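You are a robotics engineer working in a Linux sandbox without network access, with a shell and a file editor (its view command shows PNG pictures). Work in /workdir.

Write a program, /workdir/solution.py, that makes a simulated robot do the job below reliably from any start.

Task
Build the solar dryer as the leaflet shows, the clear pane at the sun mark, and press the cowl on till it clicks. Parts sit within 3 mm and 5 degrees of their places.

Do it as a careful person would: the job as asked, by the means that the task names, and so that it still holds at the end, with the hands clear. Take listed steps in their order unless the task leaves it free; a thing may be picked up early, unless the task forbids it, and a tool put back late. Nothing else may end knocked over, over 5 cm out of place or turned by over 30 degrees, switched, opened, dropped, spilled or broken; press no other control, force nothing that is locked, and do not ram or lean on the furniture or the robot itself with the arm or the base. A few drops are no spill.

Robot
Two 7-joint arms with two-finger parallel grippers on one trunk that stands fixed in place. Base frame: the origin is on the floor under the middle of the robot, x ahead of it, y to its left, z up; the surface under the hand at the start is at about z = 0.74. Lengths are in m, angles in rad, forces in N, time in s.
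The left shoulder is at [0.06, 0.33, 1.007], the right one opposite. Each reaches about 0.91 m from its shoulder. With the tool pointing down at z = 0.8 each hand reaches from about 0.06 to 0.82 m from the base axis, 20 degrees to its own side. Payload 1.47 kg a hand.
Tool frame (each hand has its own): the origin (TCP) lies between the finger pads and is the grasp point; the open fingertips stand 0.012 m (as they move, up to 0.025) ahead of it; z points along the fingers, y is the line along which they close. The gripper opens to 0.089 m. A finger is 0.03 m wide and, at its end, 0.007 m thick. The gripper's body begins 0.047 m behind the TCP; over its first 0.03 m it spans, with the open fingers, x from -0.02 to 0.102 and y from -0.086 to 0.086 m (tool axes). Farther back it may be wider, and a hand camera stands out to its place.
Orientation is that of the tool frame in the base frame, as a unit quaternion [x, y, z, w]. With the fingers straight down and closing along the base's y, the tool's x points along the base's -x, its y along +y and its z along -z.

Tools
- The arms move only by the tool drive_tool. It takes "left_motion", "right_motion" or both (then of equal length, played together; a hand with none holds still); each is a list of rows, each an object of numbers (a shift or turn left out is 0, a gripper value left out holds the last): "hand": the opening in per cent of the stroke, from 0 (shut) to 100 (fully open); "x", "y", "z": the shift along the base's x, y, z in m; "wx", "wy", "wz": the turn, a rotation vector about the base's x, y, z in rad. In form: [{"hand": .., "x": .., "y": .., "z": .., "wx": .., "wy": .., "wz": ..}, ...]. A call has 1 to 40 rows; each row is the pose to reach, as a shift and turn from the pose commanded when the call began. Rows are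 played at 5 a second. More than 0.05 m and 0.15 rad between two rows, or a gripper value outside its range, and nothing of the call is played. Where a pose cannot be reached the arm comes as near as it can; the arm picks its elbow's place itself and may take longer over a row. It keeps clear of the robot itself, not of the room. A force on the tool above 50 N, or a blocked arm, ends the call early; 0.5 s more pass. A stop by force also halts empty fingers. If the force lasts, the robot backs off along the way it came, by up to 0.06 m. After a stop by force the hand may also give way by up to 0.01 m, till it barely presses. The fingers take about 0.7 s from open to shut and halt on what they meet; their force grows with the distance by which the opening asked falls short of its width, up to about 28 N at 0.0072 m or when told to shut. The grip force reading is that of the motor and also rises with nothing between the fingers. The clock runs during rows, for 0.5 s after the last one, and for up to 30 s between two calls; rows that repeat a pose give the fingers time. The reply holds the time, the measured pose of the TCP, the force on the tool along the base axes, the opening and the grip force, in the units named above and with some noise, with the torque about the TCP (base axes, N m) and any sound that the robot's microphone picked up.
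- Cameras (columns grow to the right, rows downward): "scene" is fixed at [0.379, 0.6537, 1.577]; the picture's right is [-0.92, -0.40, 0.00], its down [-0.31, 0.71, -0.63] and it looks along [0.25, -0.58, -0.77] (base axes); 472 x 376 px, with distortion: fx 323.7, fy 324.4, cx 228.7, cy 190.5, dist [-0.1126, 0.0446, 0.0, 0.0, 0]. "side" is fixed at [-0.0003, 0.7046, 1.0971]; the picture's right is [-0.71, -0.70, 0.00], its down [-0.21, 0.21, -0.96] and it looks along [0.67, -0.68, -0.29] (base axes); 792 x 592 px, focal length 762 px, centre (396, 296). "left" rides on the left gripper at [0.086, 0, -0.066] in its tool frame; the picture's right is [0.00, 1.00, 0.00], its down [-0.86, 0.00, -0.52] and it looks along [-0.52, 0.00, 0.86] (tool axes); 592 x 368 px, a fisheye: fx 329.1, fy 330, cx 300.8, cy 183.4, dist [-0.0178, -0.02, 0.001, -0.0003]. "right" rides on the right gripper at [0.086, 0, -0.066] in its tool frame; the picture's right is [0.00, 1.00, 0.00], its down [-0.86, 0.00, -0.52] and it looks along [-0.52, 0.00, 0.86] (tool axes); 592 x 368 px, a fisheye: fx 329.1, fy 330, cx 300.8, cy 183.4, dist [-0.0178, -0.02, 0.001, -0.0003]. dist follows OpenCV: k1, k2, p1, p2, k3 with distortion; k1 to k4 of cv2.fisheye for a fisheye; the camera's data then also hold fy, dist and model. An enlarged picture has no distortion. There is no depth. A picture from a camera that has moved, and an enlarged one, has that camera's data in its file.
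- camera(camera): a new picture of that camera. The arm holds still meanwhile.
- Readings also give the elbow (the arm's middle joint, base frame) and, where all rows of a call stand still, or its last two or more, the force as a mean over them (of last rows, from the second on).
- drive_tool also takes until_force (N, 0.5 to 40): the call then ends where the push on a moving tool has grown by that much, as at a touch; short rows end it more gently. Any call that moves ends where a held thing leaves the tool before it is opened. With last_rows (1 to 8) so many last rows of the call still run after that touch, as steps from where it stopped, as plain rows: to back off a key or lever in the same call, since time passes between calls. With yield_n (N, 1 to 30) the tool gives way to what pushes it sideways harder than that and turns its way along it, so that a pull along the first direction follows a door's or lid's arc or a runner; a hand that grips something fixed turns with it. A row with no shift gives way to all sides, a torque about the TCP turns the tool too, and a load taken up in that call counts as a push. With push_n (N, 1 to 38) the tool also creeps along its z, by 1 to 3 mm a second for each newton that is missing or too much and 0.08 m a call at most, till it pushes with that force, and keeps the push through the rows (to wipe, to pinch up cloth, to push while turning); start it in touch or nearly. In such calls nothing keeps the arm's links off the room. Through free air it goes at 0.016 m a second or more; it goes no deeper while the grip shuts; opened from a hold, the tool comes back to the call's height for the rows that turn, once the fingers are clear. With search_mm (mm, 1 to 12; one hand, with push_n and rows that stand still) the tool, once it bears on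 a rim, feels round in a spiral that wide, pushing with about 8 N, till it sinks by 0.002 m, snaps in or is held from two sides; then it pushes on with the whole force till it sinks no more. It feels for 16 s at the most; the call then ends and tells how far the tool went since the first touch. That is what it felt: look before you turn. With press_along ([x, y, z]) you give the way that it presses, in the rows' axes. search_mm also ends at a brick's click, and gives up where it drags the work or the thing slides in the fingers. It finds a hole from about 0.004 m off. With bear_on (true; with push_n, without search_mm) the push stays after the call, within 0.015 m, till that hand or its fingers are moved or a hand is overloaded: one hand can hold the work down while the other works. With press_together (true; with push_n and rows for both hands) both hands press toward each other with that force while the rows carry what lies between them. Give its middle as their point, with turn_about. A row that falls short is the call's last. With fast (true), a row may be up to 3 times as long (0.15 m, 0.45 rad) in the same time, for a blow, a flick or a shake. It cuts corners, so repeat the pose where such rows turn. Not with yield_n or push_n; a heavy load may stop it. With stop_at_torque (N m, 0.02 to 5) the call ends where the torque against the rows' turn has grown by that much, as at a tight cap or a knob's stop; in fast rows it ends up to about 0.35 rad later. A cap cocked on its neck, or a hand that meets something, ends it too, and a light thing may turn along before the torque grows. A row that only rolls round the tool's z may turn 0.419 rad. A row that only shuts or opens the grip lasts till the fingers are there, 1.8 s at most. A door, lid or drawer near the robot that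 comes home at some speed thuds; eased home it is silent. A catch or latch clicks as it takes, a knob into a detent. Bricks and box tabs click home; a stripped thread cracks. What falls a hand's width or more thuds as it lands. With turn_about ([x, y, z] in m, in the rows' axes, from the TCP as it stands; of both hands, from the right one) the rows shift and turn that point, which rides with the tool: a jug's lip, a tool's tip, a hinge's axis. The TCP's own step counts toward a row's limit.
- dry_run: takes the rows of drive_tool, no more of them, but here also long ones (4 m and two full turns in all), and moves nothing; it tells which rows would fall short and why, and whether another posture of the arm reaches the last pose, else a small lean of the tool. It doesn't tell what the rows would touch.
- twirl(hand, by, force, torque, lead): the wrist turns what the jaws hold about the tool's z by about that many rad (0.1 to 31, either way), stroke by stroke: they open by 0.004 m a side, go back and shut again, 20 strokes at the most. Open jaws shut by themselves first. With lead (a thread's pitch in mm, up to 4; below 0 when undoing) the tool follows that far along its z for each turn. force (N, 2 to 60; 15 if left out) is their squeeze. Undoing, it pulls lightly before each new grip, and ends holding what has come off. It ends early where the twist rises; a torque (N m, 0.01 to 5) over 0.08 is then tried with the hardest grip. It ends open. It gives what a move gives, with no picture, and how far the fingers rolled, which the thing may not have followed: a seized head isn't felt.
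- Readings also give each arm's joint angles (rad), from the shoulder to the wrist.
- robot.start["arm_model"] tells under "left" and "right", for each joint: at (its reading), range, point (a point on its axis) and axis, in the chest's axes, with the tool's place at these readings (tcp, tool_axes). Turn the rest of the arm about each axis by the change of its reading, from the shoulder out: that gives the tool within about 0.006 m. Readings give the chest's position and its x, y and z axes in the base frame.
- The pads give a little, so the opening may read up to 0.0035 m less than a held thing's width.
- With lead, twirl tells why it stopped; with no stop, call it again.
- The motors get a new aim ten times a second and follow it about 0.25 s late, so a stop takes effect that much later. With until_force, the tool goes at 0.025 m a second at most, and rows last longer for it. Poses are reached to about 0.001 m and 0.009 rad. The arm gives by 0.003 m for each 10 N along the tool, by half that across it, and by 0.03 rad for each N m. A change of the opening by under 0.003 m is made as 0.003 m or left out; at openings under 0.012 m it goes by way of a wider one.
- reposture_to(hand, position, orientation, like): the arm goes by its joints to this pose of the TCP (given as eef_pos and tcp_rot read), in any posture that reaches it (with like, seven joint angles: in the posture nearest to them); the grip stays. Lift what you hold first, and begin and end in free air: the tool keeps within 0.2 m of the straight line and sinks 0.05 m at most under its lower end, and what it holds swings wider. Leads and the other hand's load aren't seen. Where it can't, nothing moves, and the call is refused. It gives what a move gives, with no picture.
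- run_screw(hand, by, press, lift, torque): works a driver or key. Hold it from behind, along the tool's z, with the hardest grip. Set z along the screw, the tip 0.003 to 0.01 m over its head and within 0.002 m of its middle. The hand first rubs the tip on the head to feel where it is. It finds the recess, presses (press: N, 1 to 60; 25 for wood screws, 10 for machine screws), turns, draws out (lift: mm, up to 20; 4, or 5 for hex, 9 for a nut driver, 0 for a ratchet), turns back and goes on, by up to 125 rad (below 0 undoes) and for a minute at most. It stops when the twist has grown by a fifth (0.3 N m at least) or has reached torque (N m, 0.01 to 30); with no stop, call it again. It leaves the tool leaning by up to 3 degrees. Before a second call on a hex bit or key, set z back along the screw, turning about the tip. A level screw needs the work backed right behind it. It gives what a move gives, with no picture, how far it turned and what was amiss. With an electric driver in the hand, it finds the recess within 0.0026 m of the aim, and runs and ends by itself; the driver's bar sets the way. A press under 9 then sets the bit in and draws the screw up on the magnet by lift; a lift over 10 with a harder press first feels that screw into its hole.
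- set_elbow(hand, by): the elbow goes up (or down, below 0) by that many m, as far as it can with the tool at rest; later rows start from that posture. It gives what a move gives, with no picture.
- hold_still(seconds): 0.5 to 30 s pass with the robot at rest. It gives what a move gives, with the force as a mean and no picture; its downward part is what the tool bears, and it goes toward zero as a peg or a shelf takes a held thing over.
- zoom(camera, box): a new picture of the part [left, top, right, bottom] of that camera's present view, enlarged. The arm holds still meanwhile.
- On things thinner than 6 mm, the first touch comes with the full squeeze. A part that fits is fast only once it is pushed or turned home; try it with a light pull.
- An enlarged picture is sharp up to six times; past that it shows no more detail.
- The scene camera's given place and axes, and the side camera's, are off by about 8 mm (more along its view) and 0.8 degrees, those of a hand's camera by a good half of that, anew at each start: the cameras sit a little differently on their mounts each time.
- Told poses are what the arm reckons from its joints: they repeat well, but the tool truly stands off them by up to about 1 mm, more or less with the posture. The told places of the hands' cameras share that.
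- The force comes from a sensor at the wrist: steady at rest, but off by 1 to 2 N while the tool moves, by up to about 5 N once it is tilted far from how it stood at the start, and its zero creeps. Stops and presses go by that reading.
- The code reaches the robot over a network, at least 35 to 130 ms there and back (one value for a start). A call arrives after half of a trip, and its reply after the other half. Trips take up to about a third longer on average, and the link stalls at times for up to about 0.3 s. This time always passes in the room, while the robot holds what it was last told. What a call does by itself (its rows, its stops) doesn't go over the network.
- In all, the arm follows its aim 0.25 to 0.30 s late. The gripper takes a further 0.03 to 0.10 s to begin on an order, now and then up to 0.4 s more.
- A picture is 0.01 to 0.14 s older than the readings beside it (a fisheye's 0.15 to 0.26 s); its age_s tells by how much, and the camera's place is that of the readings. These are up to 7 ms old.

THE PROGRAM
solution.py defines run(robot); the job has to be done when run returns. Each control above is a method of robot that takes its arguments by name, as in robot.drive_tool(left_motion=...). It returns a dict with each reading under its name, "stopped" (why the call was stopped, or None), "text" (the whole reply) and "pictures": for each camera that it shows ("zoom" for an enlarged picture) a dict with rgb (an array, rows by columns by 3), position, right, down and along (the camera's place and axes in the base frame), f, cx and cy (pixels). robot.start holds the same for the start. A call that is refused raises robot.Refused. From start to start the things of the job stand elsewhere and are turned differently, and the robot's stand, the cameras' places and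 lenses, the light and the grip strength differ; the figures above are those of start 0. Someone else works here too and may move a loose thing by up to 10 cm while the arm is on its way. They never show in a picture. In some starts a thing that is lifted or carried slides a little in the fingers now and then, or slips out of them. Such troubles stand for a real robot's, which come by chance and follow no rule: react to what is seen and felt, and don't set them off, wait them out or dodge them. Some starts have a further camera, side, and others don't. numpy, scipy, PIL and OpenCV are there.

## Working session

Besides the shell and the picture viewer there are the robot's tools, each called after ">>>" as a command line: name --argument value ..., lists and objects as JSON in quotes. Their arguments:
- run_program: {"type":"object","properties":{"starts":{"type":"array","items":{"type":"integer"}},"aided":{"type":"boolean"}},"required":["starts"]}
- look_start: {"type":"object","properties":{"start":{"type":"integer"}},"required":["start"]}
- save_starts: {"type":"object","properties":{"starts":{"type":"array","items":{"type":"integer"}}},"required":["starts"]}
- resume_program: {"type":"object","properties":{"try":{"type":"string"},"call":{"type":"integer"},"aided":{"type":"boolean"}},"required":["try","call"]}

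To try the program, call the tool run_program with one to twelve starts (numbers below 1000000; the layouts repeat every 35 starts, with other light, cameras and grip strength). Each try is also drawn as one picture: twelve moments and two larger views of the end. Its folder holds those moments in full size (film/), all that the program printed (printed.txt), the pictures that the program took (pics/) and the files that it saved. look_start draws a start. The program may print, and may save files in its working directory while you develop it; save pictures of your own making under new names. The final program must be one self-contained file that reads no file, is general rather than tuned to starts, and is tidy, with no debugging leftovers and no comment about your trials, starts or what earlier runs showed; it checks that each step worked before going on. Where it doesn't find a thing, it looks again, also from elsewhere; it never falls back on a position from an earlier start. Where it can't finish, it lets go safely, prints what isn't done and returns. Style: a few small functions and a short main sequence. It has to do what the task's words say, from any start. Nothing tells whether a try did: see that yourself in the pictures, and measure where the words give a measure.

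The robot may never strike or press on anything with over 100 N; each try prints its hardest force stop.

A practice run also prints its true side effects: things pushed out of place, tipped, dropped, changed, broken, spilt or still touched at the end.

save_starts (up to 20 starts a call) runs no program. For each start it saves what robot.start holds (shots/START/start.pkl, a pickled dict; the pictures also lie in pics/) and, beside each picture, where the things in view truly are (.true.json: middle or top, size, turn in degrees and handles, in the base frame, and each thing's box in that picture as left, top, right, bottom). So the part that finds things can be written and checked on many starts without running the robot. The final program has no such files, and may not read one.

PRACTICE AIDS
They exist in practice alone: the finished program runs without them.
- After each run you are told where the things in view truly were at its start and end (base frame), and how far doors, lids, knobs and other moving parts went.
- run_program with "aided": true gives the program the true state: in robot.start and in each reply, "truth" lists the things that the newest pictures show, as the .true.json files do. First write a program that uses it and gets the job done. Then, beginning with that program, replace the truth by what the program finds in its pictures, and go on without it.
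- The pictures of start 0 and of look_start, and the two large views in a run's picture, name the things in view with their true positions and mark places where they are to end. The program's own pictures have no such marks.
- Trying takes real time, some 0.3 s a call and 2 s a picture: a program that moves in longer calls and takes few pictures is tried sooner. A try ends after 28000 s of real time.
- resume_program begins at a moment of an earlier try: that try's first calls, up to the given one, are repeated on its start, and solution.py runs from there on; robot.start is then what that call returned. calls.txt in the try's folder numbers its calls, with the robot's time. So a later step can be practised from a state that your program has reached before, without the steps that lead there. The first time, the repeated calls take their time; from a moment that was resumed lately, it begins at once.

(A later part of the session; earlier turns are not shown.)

```bash
cd /workdir && cat src/6_bench.py src/6_fallen.py
```

```text
# ---------------------------------------------------------------- what is where

class Bench:
    """The two arms and what is known of the table."""

    def __init__(self, robot):
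        self.arms, self.things = [Arm(robot, "left"), Arm(robot, "right")], []
        self.atlas, self.table, self.heights = Atlas([]), None, None
        self.asides = itertools.cycle((0, 0.03, 0.06))

    def other(self, arm):
        return self.arms[arm is self.arms[0]]

    def nearest_arm(self, thing):
        return self.arms[int(thing.middle[1] < 0)]

    def held(self, *arms):
        return [thing for thing in self.things if thing.carrier in (arms or self.arms)]

    def all(self, shape):
        return [thing for thing in self.things if thing.shape is shape]

    @property
    def base(self):
        return self.all(BASE)[0]

    def look(self, arm, points=None):
        view = arm.picture(points)
        view.hands = [each.hand() for each in self.arms]
        return view

    def gap(self, thing, ignore=()):
        """How near a thing comes to the table, to the strange things and to the known ones."""
        points = apply(thing.pose, thing.shape.points)
        heights = self.heights[self.atlas.cells(points)]
        over = points[:, 2] - TABLE - heights
        gaps = [thing.gap(other) for other in self.things if other not in ignore]
        return min(*gaps, over[heights > 0].min(initial=0.05), 0.05 if over.min() > -0.002 else over.min())

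    def near_edge(self, y):
        """The x at which the table begins."""
        column = self.atlas.cells(np.array([0.5, y]))[1]
        return self.atlas.grid[self.table[:, column].argmax(), column, 0]

    def relief(self, ignore):
        """How high things stand over each cell of the table, with a margin round them."""
        heights = np.maximum(self.heights, 0)
        for points in [apply(thing.pose, solid.points) for thing in self.things if thing not in ignore
                       for solid in thing.shape.solids]:
            cover = cv2.convexHull(np.int32(self.atlas.cells(points)).T[:, ::-1].copy())
            heights = np.maximum(heights, cv2.fillConvexPoly(0 * heights, cover, points[:, 2].max() - TABLE))
        return cv2.dilate(heights, np.ones((7, 7)))

    def arm_gap(self, arm, q, others=None):
        """How near the arm's links come to any thing and to the other arm, on the safe side: it picks its own elbow."""
        limbs, other = arm.limbs(q), self.other(arm)
        others = other.limbs(other.joints) if others is None else others
        over = (limbs[:, 2] - TABLE - self.heights[self.atlas.cells(limbs)]).min()
        gaps = [thing.gap_to(limbs, 0.13) for thing in self.things if thing.carrier is not arm]
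        return min(np.linalg.norm(limbs[:, None] - others, axis=2).min() - 0.14, 0.6 * (min(over, *gaps) - 0.047))


ON_TABLE, ROUGHLY = (6, 6, 0, 0, 0, 5), (14, 14, 0, 0, 0, 9)
STATIONS = ((-0.1, 0, 0.26, 0, 35), (-0.12, 0.1, 0.29, -10, 40), (-0.03, 0.06, 0.28, -70, 31),
            (-0.02, 0, 0.28, 0, 15), (-0.03, -0.06, 0.28, 70, 31), (-0.12, -0.1, 0.29, 10, 40))


def level(T):
    return flat(T[0, 3], T[1, 3], TABLE, yaw_of(T))


def spot(bench, atlas, thing):
    """Puts the thing, with its riders, at the likeliest of the places that the atlas offers. Returns the score.

    It stays turned as before where its colours don't tell."""
    last, step, found = yaw_of(thing.pose), 360 if thing.lost else 1 if thing.shape in ROUND else 180, []
    for colour_score, T in atlas.search(thing, bench.things, 3):
        thing.pose = T @ flat(yaw=step * round((last - yaw_of(T)) / step))
        found.append((colour_score * fit(atlas.views, thing, bench.things, ROUGHLY, riders=True), thing.pose))
    score, thing.pose = max(found, key=lambda each: each[0])
    return score


def spot_nearby(bench, views, thing):
    return spot(bench, Atlas(views, *[(c - 0.14, c + 0.14) for c in thing.pose[:2, 3]]), thing)


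def survey(bench):
    """Pictures of the whole table from both hands, each time from somewhat different places."""
    views, aside = [], next(bench.asides)
    for arm in bench.arms:
        park(bench, bench.other(arm))
        for x, y, tilt in ((0.45, 0.12, 35), (0.58, 0.3, 48), (0.45, 0.45, 35)):
            fly(bench, arm, tool((x + aside, (y - 2 * aside) * arm.sign, 1.15), 0, tilt))
            views.append(bench.look(arm))
        park(bench, arm)
    return views


def take_stock(bench, views):
    """Finds every part, and what else stands on the table."""
    atlas = Atlas(views)
    for shape, slots in ((ROOF, ()), (RACK, RACK_SLOTS), (STAND, STAND_SLOTS), (SIEVE, ()), (SIEVE, ()),
                         (STONE, ()), (COWL, ()), (PIPE, ()), (THERMOMETER, ())):
        thing = Thing(shape)
        bench.things += [thing, *[Thing(part, local, thing) for part, local in slots]]
        if spot(bench, atlas, thing) < 0.22 and not slots:
            thing.forget()
    bench.table, bench.heights = atlas.ground(bench.things)
    if any([find_loose(bench, views, thing) for thing in bench.things if thing.lost]):
        bench.table, bench.heights = atlas.ground(bench.things)


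def look_around(bench, arm, middle, points, stations):
    """Enlarged pictures of these points, from stations about the middle."""
    park(bench, bench.other(arm))
    for x, y, z, turn, tilt in stations:
        poses = [flat(*middle, arm.heading_to(middle)) @ tool((x - back, y, z + up), turn, tilt)
                 for up in (0, 0.05, 0.1) for back in (*np.arange(0, 0.2, 0.02), -0.04, -0.08)]
        for T in poses:
            if arm.strain(T) < 1 and (bench.heights is None or bench.gap(arm.hand(T, STROKE)) > 0.03):
                fly(bench, arm, T)
                yield bench.look(arm, points)
                break


def calibrate(bench, arm):
    """Finds how the arm's camera sits on its mount, from the base seen from several sides."""
    base, first, seen = bench.base, bench.base.pose, []
    for view in look_around(bench, arm, first[:3, 3], apply(first, BASE.corners * 1.15), STATIONS):
        fit([view], base, bench.things, (20, 20, 12, 0.5, 0.5, 4))
        if fit([view], base, bench.things, (3, 3, 3, 2, 2, 1)) > 0.55:
            seen.append((view, view.project(base.corners)))
        base.pose = first
    park(bench, arm)
    if len(seen) < 4:
        return False

    def misses(x):
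        corners = apply(first @ flat(x[6], x[7], 0, x[8]), BASE.corners)
        return np.concatenate([x[:6] * 100] + [(view.project(corners, view.told @ pose(x[:3], x[3:6])) - uv).ravel()
                                               for view, uv in seen])

    x = least_squares(misses, np.zeros(9), loss="soft_l1", x_scale="jac").x
    arm.eye_error, base.pose = pose(x[:3], x[3:6]), first @ flat(x[6], x[7], 0, x[8])
    turn_right_way([view for view, _ in seen], base, bench.things)
    return True


def get_bearings(bench):
    """Finds the base, calibrates both cameras on it, and finds the parts."""
    bench.things = [Thing(BASE)]
    for _ in range(3):
        views = survey(bench)
        if spot(bench, Atlas(views), bench.base) > 0.2 and all(calibrate(bench, arm) for arm in bench.arms):
            return take_stock(bench, views)
    raise Trouble("the base was not found")


def sight(bench, arm, thing):
    """Looks for the thing at and around its last known place, from where the arm is. Returns whether it is there."""
    root = thing.root
    if inspect(bench, arm, thing, 0.45 if root.stands else 0.3):
        return True
    if not root.stands:
        return False
    last = root.pose
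    spot_nearby(bench, [bench.look(arm)], root)
    there = inspect(bench, arm, thing, 0.28)
    root.pose = root.pose if there else last
    return there


def inspect(bench, arm, thing, enough):
    """Measures the thing's pose in an enlarged picture, if it is there. Returns whether it is."""
    root, before = thing.root, {each: each.local for each in bench.things}
    views = [bench.look(arm, np.vstack([thing.corners + d for d in ([0.008, 0.008, 0], [-0.008, -0.008, 0])]))]
    score = fit(views, root, bench.things, ON_TABLE, flat(*root.middle, yaw_of(root.pose)), riders=True)
    for rider in bench.all(POST) if thing.shape is POST else [thing]:
        if rider.rides_on(root):
            turn_right_way(views, rider, bench.things)
    if thing is not root:
        score = fit(views, thing, bench.things, (3, 2, 0.5, 1.5, 0.5, 1.5))
    elif thing.shape.marks:
        score = fit(views, thing, bench.things, (2, 2, 0, 0, 0, 4), flat(*root.middle), riders=True)
    if score < enough:
        for each, local in before.items():
            each.local = local
    return score >= enough


# ---------------------------------------------------------------- finding a part that may lie in any way

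def unexplained(bench, view, others, tints, points):
    """How well the tints fit where these points are seen, less so where something known shows them.

    Also tells which of the points are in sight."""
    maps, table, tall, uv = colour_maps(view), bench.atlas.grid[bench.table], bench.heights > 0.07, view.project(points)
    known, seen = np.ones((len(tints), *view.image.shape[:2]), np.float32), view.sample(uv, maps["seen"])
    for canvas in known:
        view.paint(canvas, table[apply(inv(view.eye), table)[:, 2] > 0.05], 0)
    for other in sorted(others, key=lambda other: other.middle[2]):
        covered = 0 * known[0]
        for solid in other.shape.opaque:
            for canvas, value in zip([covered, *known], [1, *[float(solid.tint == tint) for tint in tints]]):
                view.paint(canvas, apply(other.pose, solid.points), value)
        in_line = view.sample(uv, covered) > 0.5
        seen[in_line] *= ~other.hides(points[in_line], view.eye[:3, 3], -0.002)
    strange = view.project(np.linspace(0, UP, 40)[:, None] * bench.heights[tall, None] + bench.atlas.grid[tall])
    known[:, *strange[view.inside(strange, 0)].astype(int).T[::-1]] = 1
    fits = sum(maps[tint] * (1 - 0.65 * cv2.dilate(canvas, np.ones((5, 5)))) for tint, canvas in zip(tints, known))
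    return view.sample(uv, np.minimum(fits, 1)), seen


class Traces:
    """How much each voxel over a part of the table looks as if the thing that is sought were there."""

    def __init__(self, bench, views, thing, x=(0.26, 1.02), y=(-0.76, 0.68), voxel=0.008):
        self.shape, self.voxel, self.random = thing.shape, voxel, np.random.default_rng(0)
        axes = [np.arange(*ends, voxel, np.float32) for ends in (x, y, (TABLE, TABLE + 0.25))]
        self.space = np.stack(np.meshgrid(*axes, indexing="ij"), -1)
        others, columns = [other for other in bench.things if other is not thing], np.vstack(self.space)
        logs, count = -0.7, 0.35
        for view in views:
            fits, seen = unexplained(bench, view, others, thing.shape.tints, columns)
            logs, count = logs + seen * np.log(fits + 0.1), count + seen
        volume = np.exp(logs / count) * bench.table[bench.atlas.cells(columns[:, 0])][:, None]
        for other in others:
            near = np.linalg.norm(columns[:, 0, :2] - other.pose[:2, 3], axis=1) < other.shape.radius
            points = apply(inv(other.pose), columns[near])
            inside = np.any([solid.heights(points).max(-1) < -0.003 for solid in other.shape.solids], axis=0)
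            volume[near] = np.where(inside, -0.3, volume[near])
        self.volume = volume.reshape(self.space.shape[:3])
        self.body, self.core = self.points_in(thing.shape.opaque, 80), self.points_in(thing.shape.solids[:1], 30)

    def points_in(self, solids, count):
        area = sum(solid.area for solid in solids)
        return np.vstack([0.92 * self.random.choice(solid.points, round(count * solid.area / area))
                          + 0.08 * solid.points.mean(0) for solid in solids]) - self.shape.middle

    def at(self, points, turns, middles):
        placed = np.einsum("nij,kj->ink", turns.as_matrix(), points) + (middles - self.space[0, 0, 0]).T[..., None]
        return map_coordinates(self.volume, placed / self.voxel, order=1, mode="grid-constant", cval=-0.3)

    def scores(self, turns, middles):
        """High where the thing lies in the traces, low down, and sticks in nothing else."""
        return (self.at(self.body, turns, middles).mean(1) - 2 * (middles[:, 2] - TABLE)
                + np.minimum(self.at(self.core, turns, middles), 0).mean(1))

    def score(self, T):
        return max(0, self.at(self.body, Rotation.from_matrix([T[:3, :3]]), apply(T, [self.shape.middle])).mean())

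    def hunt(self, apart, lever=0.0, count=1500):
        """Lets many copies of the thing settle into the traces. Returns the best poses that lie apart."""
        random, weights = self.random, np.maximum(self.volume.ravel(), 1e-3) ** 6
        turns = Rotation.from_euler("zxz", random.integers([4, 4, 360], size=(count, 3)) * [90, 90, 1], True)
        middles = (random.choice(self.space.reshape(-1, 3), count, p=weights / weights.sum())
                   - turns.apply(random.choice(self.body, count)))
        scores, found = self.scores(turns, middles), []
        for scale in np.geomspace(1, 0.05, 100):
            new_turns = Rotation.from_rotvec(scale * random.normal(size=(count, 3)) * [0.2, 0.2, 0.4]) * turns
            new_middles = middles + scale * random.normal(size=(count, 3)) * [0.02, 0.02, 0.01]
            new = self.scores(new_turns, new_middles)
            better = new > scores
            turns[better], middles[better], scores[better] = new_turns[better], new_middles[better], new[better]
        marks = np.hstack([middles, lever * turns.apply(UP)])
        for _ in range(5):
            best = scores.argmax()
            found.append(pose(middles[best], turns[best].as_rotvec()) @ pose(-self.shape.middle))
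            scores[np.linalg.norm(marks - marks[best], axis=1) < apart] = -9
        return found


def fit_any_way(views, thing, scene, poses, weight=lambda T: 1):
    """Fits the thing from each of the poses, and then turned over in the ways that look alike. Returns the score."""
    shape = thing.shape

    def score(by):
        along = 20 if shape is POST else by
        fitted = fit(views, thing, scene, (by, by, along, by, by, by), thing.pose @ pose(shape.middle))
        above = ramp(apply(thing.pose, shape.points)[:, 2].min() - TABLE, -0.015, -0.002)
        upright = 1 - lean_of(thing.pose) / (900 if shape in (STONE, SIEVE, ROOF) else 9000)
        return fitted * weight(thing.pose) * above * upright

    best = likeliest(thing, poses, lambda: score(6))
    flips = [thing.pose @ turned(shape.middle, (over, 0, 0)) @ flat(yaw=turn) for over in (0, 180)
             for turn in range(0, 360, 360 if shape in ROUND else 360 // max(2, shape.alike))]
    likeliest(thing, flips, lambda: (score(3) - 0.55 * best) * len(all_profiles(views, [thing], scene, np.eye(4), 1)[0]))
    turn_right_way(views, thing, scene)
    return score(2)


def examine(bench, views, thing):
    """Finds in close pictures how the thing lies near its supposed place. Returns the score."""
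    reach, middle = thing.shape.extent + 0.035, thing.shape.middle
    around = [(c - reach, c + reach) for c in apply(thing.pose, thing.shape.bulk)[:2]]
    traces = Traces(bench, views, thing, *around, min(reach / 28, 0.005))
    poses = [*traces.hunt(0.012, 0.03), thing.pose]
    if thing.shape is POST:
        poses += [T @ flat(yaw=np.degrees(np.arctan2(T[2, 1], T[2, 0]))) for T in poses]
    if thing.shape is PANE:
        poses += [poses[0] @ turned(PANE.bulk, (roll, 0, 0)) for roll in range(12, 360, 12)]
    if thing.shape in ROUND:
        poses += [flat(*apply(poses[0], middle), yaw) @ pose(w=(np.radians(lean), 0, 0)) @ pose(-middle)
                  for lean, yaw in [(0, 0), (180, 0), *itertools.product((60, 90, 157), range(0, 360, 30))]]
    return fit_any_way(views, thing, bench.things, poses, traces.score)


def find_loose(bench, views, thing):
    """Finds a part wherever and however it lies. Returns whether it was found."""
    traces, found, radius = Traces(bench, views, thing), [], thing.shape.radius
    for T in [*traces.hunt(0.02 + radius / 4), Atlas(views).search(thing, bench.things, 1)[0][1]]:
        thing.pose = T
        edges = fit(views, thing, bench.things, (8,) * 6, pose(thing.middle))
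        found.append(((edges + 0.2) * traces.score(thing.pose), thing.pose))
    best, place = 0.2, None
    for _, thing.pose in sorted(found, key=lambda each: -each[0])[:3]:
        bulk = apply(thing.pose, thing.shape.bulk)
        points = bulk + box(1, 1, 0.2) * (thing.shape.extent + 0.015)
        views = list(look_around(bench, bench.nearest_arm(thing), bulk, points, STATIONS[2:5]))
        score = examine(bench, views, thing) if views else 0
        if score > best:
            best, place = score, level(thing.pose) if thing.stands else thing.pose
        if best > 0.29:
            break
    thing.forget()
    thing.pose = thing.pose if place is None else place
    return not thing.lost
```

```bash
cd /workdir && cat src/7_plan.py
```

```text
# ---------------------------------------------------------------- choosing grips and ways

def pinch(width, play, T, cost):
    """A grip on a part of this width (mm), with the ends of the pads at T in the part's frame."""
    T = T @ flat(z=0.008 - fingertip(width * MM))
    return SimpleNamespace(width=width * MM, opening=(width + play) * MM, cost=cost, pose=T, held=T)


def from_above(width, tip, play, spots, best_tilt=15, leeway=50, frame=np.eye(4)):
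    """Grips at these (x, y, heading), with the fingertips down at the height `tip` (mm)."""
    grips = []
    for (x, y, heading), tilt in itertools.product(spots, (0, 10, 18, 26, 34, 42, 50)):
        z = tip + 16 * np.sin(np.radians(tilt)) + 8 * np.cos(np.radians(tilt))
        T = frame @ tool(np.array([x, y, z]) * MM, heading, tilt)
        grips.append(pinch(width, play, T, ((tilt - best_tilt) / leeway) ** 2))
    return grips


def from_aside(width, x, z, step, tilts, cost=0.0):
    """Grips from the side or from below, at headings a step apart and with the camera either way."""
    return [pinch(width, 20, flat(yaw=heading) @ tool((-x * MM, 0, z * MM), 0, tilt) @ flat(yaw=roll), cost)
            for heading, tilt, roll in itertools.product(range(0, 360, step), tilts, (0, 180))]


def around(step):
    return [(0, 0, heading) for heading in range(0, 360, step)]


def by_edges(shape, skews):
    """Grips on a slab's faces, over each of its edges. With a skew the slab only falls into line as it is lifted."""
    frame, half_length, half_width, thickness = SLABS[shape]
    inward, grips = pose(w=np.radians(120) / np.sqrt(3) * np.ones(3)), []
    for side, end, roll, skew in itertools.product(range(4), (0, 1, -1), (0, 180), np.radians(skews)):
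        out, along = (half_width, half_length) if side % 2 else (half_length, half_width)
        if shape is not WALL or end or side % 2:
            depth = 13 if skew else 25
            gap = (thickness + depth * abs(np.sin(skew))) / np.cos(skew)
            edge = frame @ flat(yaw=90 * side) @ flat(-out * MM, end * (along - 17) * MM) @ inward @ flat(yaw=roll)
            grip = pinch(thickness, gap - thickness + (7 if skew else 20), edge @ flat(z=(depth - 8) * MM),
                         0.2 * abs(end) + 0.8 * bool(skew))
            if skew:
                grip.pose = edge @ flat(z=depth * MM / 2) @ pose(w=(skew, 0, 0)) @ flat(
                    z=depth * MM / 2 - fingertip(grip.opening))
            grips.append(grip)
    return grips


UPRIGHT = pose((0, 0, 0.068), (np.pi / 2, 0, 0))
SLABS = {WALL: (UPRIGHT, 58, 68, 4), PANEL: (UPRIGHT, 78, 68, 4), PANE: (UPRIGHT, 78, 68, 4.3),
         SIEVE: (flat(z=0.009), 71.7, 56.2, 18), ROOF: (flat(z=0.003), 110, 90, 6), STONE: (flat(z=0.011), 45, 24, 22)}
GRIPS = {
    BASE: from_above(59.2, 22.6, 9, around(180), best_tilt=0, leeway=10), STONE: from_above(48, 6, 20, around(180)),
    POST: from_above(24, 116, 14, around(90)), PANE: from_above(4.6, 110, 22, around(180)),
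    WALL: from_above(4, 104, 22, around(180)), PANEL: from_above(4, 104, 22, around(180)),
    SIEVE: from_above(10, 5, 18, [(x * turn, y, 90 - 90 * turn) for y in (-51.2, 51.2) for turn in (1, -1)
                                  for x in (0, 15)]),
    ROOF: from_above(46, 8, 20, around(15)), PIPE: from_above(34, 32, 20, around(18)),
    COWL: from_above(50, 10, 20, around(18)), THERMOMETER: from_above(38, 29.5, 20, around(15))}
SPARE_GRIPS = {
    POST: [grip for z, cost in ((70, 0), (35, 0.2), (125, 0.6))
           for grip in from_aside(24, 0, z, 90, (60, 75, 90, 105, 120), cost)],
    WALL: from_above(7.5, 13, 14, around(180), frame=pose((0, 0, 0.04), (-np.pi / 2, 0, 0))),
    SIEVE: from_above(10, 5, 18, [(x, 0, heading) for x in (-66.7, 66.7) for heading in (90, 270)]),
    PIPE: from_aside(34, 0, 12, 18, (75, 90, 110, 135)), COWL: from_aside(42, 0, 4, 18, (90, 115, 140, 165)),
    THERMOMETER: from_aside(5, 0, 6, 18, (90, 120, 145, 170)) + from_aside(38, 0, 34.5, 18, (70, 90), 0.4)}
SPARE_GRIPS |= {shape: SPARE_GRIPS.get(shape, []) + by_edges(shape, [0]) for shape in SLABS}
SCOOPS = {shape: by_edges(shape, (20, -20, 38, -38)) for shape in SLABS}


class Seat:
    """Where a part belongs: its pose on a carrier, how deep it goes in, and the parts that guide it."""

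    def __init__(self, name, shape, carrier, local, depth=0, guides=(), way=None):
        self.name, self.shape, self.carrier, self.local = name, shape, carrier, local
        self.depth, self.guides, self.part, self.done = depth * MM, guides, None, False
        self.way = [UP * (self.depth + 0.015)] if way is None else way

    @property
    def pose(self):
        return self.carrier.pose @ self.local if self.carrier else self.local

    def turns(self):
        """The turns that the part may have, each with a cost. A dial that is turned aside still does its job."""
        if self.shape is THERMOMETER:
            return [(flat(yaw=yaw), 1.5 * bool(yaw) + abs(yaw) / 180) for yaw in range(-160, 181, 20)]
        ways = self.shape.ways or 18
        return [(flat(yaw=360 * k / ways), 0) for k in range(ways)]

    def stations(self, turn):
        """The part's poses on its way in, the seated one last."""
        return [self.pose @ flat(*offset) @ turn for offset in [*self.way, (0, 0, 0)]]


def plans_for(arm, thing, grip, seat):
    """The plans to take a thing with this grip, unless a hand has it, and to bring it to the seat, if there is one.

    Each lists the poses and openings that the hand goes through, with the carrier that it may come close to there."""
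    pick, cost, taking = thing.pose @ grip.pose, grip.cost, []
    if not isinstance(thing.carrier, Arm):
        lift = 0.03 if thing.shape is BASE else 0.05 if thing.shape is STONE else max(0.1, thing.shape.height)
        elsewhere = np.linalg.norm((arm.pose - pick)[:2, 3]) > 0.1 or angle(arm.pose, pick) > 13
        cost += arm.strain(pick, raised(pick, lift)) + 0.15 * elsewhere
        taking = [(backed(pick, by), grip.opening, thing.carrier) for by in (0, 0.04, 0.1)]
    if seat is None:
        yield SimpleNamespace(arm=arm, thing=thing, grip=grip, seat=None, poses=taking,
                              cost=cost + bool(taking) * (2 - lean_of(pick) / 90) ** 2)
    for turn, extra in seat.turns() if seat and cost < np.inf else []:
        first, *_, put = [T @ grip.pose for T in seat.stations(turn)]
        putting = [(put, grip.width + 0.012), (raised(first, 0.05), grip.width), (first, grip.width)]
        turning = bool(taking) * abs(arm.wrist_yaw(put) - arm.wrist_yaw(pick)) / 900
        yield SimpleNamespace(arm=arm, thing=thing, grip=grip, seat=seat, turn=turn,
                              poses=taking + [(T, width, seat.carrier) for T, width in putting],
                              cost=cost + extra + turning + arm.strain(put, first, raised(first, 0.03)))


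def crowding(bench, plan, ignore=()):
    """The cost of the tight places in a plan; infinite if the hand or the arm would touch something."""
    arm, other, cost = plan.arm, bench.other(plan.arm), 0.0
    parked = other.limbs(other.posture(other.home))
    for T, width, carrier in plan.poses:
        gap = min(bench.gap(arm.hand(T, width), [plan.thing, carrier, *ignore]),
                  bench.arm_gap(arm, arm.posture(T), parked) if arm.posture(T) is not None else 0.05)
        if gap < 0.001:
            return np.inf
        cost = max(cost, ramp(gap, 0.012, 0.0))
    return cost


def cheapest(plans, further_cost, limit=4):
    """The plan that costs least, or None. The further cost is only worked out for those that may win."""
    best = None
    for plan in sorted(plans, key=lambda plan: plan.cost):
        if plan.cost >= limit:
            break
        plan.cost += further_cost(plan)
        if plan.cost < limit:
            best, limit = plan, plan.cost
    return best


def choose(bench, things, seat, ignore=()):
    """The best plan to bring one of these things to the seat or, with no seat, to get hold of it in any way."""
    plans = []
    for thing in things:
        grips = GRIPS[thing.shape] + ([] if seat else SPARE_GRIPS.get(thing.shape, []) + SCOOPS.get(thing.shape, []))
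        holds = itertools.product(bench.arms, grips)
        if thing.carrier in bench.arms:
            holds = [(thing.carrier, SimpleNamespace(**vars(thing.grip) | {"pose": inv(thing.local)}))]
        plans += [plan for arm, grip in holds for plan in plans_for(arm, thing, grip, seat)]
    return cheapest(plans, lambda plan: crowding(bench, plan, ignore))


def meeting_cost(plan, point):
    """Finds how the held thing is best turned at this point for the plan's hand to take it over."""
    thing, taker, giver = plan.thing, plan.arm, plan.thing.carrier
    held, taken = inv(thing.local), plan.grip.pose
    if held[:3, 2] @ taken[:3, 2] > 0.35 or min(
            giver.hand(held @ flat(z=-back), thing.grip.opening).gap(taker.hand(taken @ flat(z=-by), plan.grip.opening))
            for back, by in ((0, 0), (0.03, 0), (0, 0.03))) < 0.006:
        return np.inf
    across = Rotation.align_vectors([0, taker.sign, 0], (held - taken)[:3, 2])[0].as_rotvec()
    options = [(np.inf, None)]
    for roll in np.radians(range(0, 360, 30)):
        T = pose(point, (0, roll, 0)) @ pose(w=across) @ pose(-thing.shape.middle)
        if max((T @ held)[2, 2], (T @ taken)[2, 2]) < 0.15:
            options.append((giver.strain(T @ held) + taker.strain(T @ taken, T @ taken @ flat(z=-0.09)), T))
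    cost, plan.place = min(options, key=lambda each: each[0])
    return cost


def choose_meeting(bench, thing, seat):
    """The best plan for the other hand to take the held thing over: with a grip that serves the seat, if it can."""
    taker, others = bench.other(thing.carrier), [other for other in bench.things if other is not thing]
    point = (bench.base.pose[0, 3], 0, max(other.corners[:, 2].max() for other in others) + 0.16)
    for grips, goal in ((GRIPS[thing.shape], seat), (SPARE_GRIPS.get(thing.shape, []), None), (GRIPS[thing.shape], None)):
        plans = [plan for grip in grips for plan in plans_for(taker, thing, grip, goal)]
        best = cheapest(plans, lambda plan: meeting_cost(plan, point) + crowding(bench, plan), 3)
        if best:
            return best
    raise Trouble(f"the {thing.shape.name} cannot be handed over")


def lifted(arm, T, z):
    """T raised toward the height z as far as the arm reaches."""
    poses = [raised(T, by) for by in np.linspace(max(0, z - T[2, 3]), 0, 6)]
    return next((P for P in poses if arm.posture(P) is not None), T)


def roomiest(ways, room, enough):
    """The first of the ways that has room enough, or else the one with the most."""
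    tried = []
    for way in ways:
        tried.append((room(way), way))
        if tried[-1][0] >= enough:
            break
    return max(tried, key=lambda each: each[0])[1]


def fly(bench, arm, goal, width=STROKE):
    """Takes the hand to the goal, over whatever is in the way, and opens it if it is empty."""
    def room(way):
        postures = [arm.posture(T) for T in way]
        if bench.heights is None or any(q is None for q in postures):
            return 0.0
        return min(min(bench.gap(arm.hand(arm.forward(q)[0], width)), bench.arm_gap(arm, q))
                   for q in np.linspace(*postures, 14))

    ways = ((lifted(arm, arm.aim, z), lifted(arm, goal, z)) for z in np.arange(0.98, 1.23, 0.04))
    start, end = roomiest(ways, room, 0.04)
    if distance(start, arm.aim) > 0.002:
        arm.move(start)
    if abs(arm.width - width) > 0.01 and not bench.held(arm):
        arm.move(width=width, rest=2)
    if not (arm.swing(end) and (distance(end, goal) < 0.001 or arm.move(goal))):
        raise Trouble(f"the {arm.side} arm did not get through")


def park(bench, arm):
    if distance(arm.aim, arm.home) > 0.01:
        fly(bench, arm, arm.home)


def route(arm, start, end, bend):
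    """Tool poses along a way with one bend in its middle, turned the way round that the wrist can follow."""
    yaw = arm.wrist_yaw(end) - arm.wrist_yaw(start)
    count = int(max((distance(start, end) + 2 * np.linalg.norm(bend)) / 0.05, abs(yaw) / 14)) + 1
    poses = []
    for part in np.linspace(0, 1, 2 * count + 1):
        T = flat(yaw=yaw * part) @ between(start, flat(yaw=-yaw) @ end, part)
        T[:3, 3] = start[:3, 3] + (end[:3, 3] - start[:3, 3]) * part + np.r_[bend, 0] * (1 - abs(2 * part - 1))
        poses.append(T)
    return poses


def stairs(poses, floors):
    """The corners of a way along these poses that steps up, and then down, to stay over their floors."""
    floors = np.maximum(floors[:-1], floors[1:])
    floors = np.minimum(np.maximum.accumulate(floors), np.maximum.accumulate(floors[::-1])[::-1])
    levels = floors.copy()
    for z in sorted(floors, reverse=True):
        levels[(levels <= z) & (levels > z - 0.045) & (z in levels)] = z
    runs = itertools.groupby(range(len(levels)), lambda k: (levels[k], 2 * k < len(levels)))
    return [raised(T, z - T[2, 3]) for (z, _), run in runs for run in [list(run)]
            for T in [*poses[run[0]:run[-1] + 1:12], poses[run[-1] + 1]]]


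def carrying_way(bench, arm, thing, goal):
    """Tool poses that lead to above the goal, and keep the held thing well over the table but as low as can be."""
    heights, inland = bench.relief([thing]), cv2.erode(bench.table.astype(np.uint8), np.ones((41, 41)))
    body = np.vstack([apply(thing.local, thing.shape.points), arm.hand().shape.points])
    sag, options = 0.04 if thing.shape is SIEVE else 0.028, []
    for bend in itertools.product(np.linspace(-0.18, 0.18, 7), repeat=2):
        poses = route(arm, arm.aim, goal, bend)
        points, places = np.array([apply(T, body) for T in poses]), np.array(poses)[:, :3, 3]
        floors = places[:, 2] + (TABLE + heights[bench.atlas.cells(points)] + sag - points[..., 2]).max(1)
        floors[-1] = max(floors[-1], goal[2, 3])
        exposure = floors - floors.min() + 0.08 + 0.2 * (1 - inland[bench.atlas.cells(places)])
        options.append((exposure.mean() * np.linalg.norm(np.diff(places, axis=0), axis=1).sum(), poses, floors))

    def room(way):
        postures = [arm.posture(between(A, B, part)) for A, B in zip(way, way[1:]) for part in (0, 0.3, 0.7, 1)]
        return min(0.0 if q is None else bench.arm_gap(arm, q) for q in postures) - 0.001 * sum(q is None for q in postures)

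    options.sort(key=lambda each: each[0])
    return roomiest((stairs(poses, np.maximum(floors, floors.min() + more))
                     for more in (0, 0.05, 0.1, 0.17) for _, poses, floors in options[:6]), room, 0.01)


def lookouts(bench, plan):
    """Poses, the best first, from which the idle hand sees the held part at its seat and is not in the way."""
    worker, thing, arm = plan.arm, plan.thing, bench.other(plan.arm)
    way = [T @ inv(thing.local) for T in plan.seat.stations(plan.turn)]
    way = [between(a, b, part) for a, b in zip(way, [*way[1:], raised(way[-1], 0.12)]) for part in (0, 0.5, 1)]
    hands = [worker.hand(T, STROKE) for T in way]
    limbs = np.vstack([worker.limbs(q) for q in [worker.joints, *map(worker.posture, way)] if q is not None])
    middle, options = (thing.corners.mean(0) + bench.base.pose[:3, 3] + UP * 0.06) / 2, []
    for azimuth, polar, under in itertools.product(range(0, 360, 20), (30, 42, 54), (False, True)):
        toward = flat(yaw=azimuth)[:3, :3] @ [np.sin(np.radians(polar)), 0, np.cos(np.radians(polar))]
        T = tool((0, 0, 0), azimuth, 25 - polar) if under else tool((0, 0, 0), azimuth + 180, polar + 25)
        T[:3, 3] = middle + 0.34 * toward - T[:3, :3] @ arm.mount[:3, 3]
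        cost, hand, q = arm.strain(T) + 1.5 * (1 - abs(toward @ worker.pose[:3, 1])), arm.hand(T), arm.posture(T)
        if cost < 3 and min(bench.arm_gap(arm, q, limbs), bench.gap(hand), *map(hand.gap, hands)) > 0.04:
            in_sight = [len(edges_in_sight([thing], scene, (T @ arm.mount)[:3, 3])[0])
                        for scene in ([*bench.things, worker.hand()], [])]
            options.append((cost + 2 * (1 - in_sight[0] / in_sight[1]), T))
    return [T for _, T in sorted(options, key=lambda each: each[0])]
```

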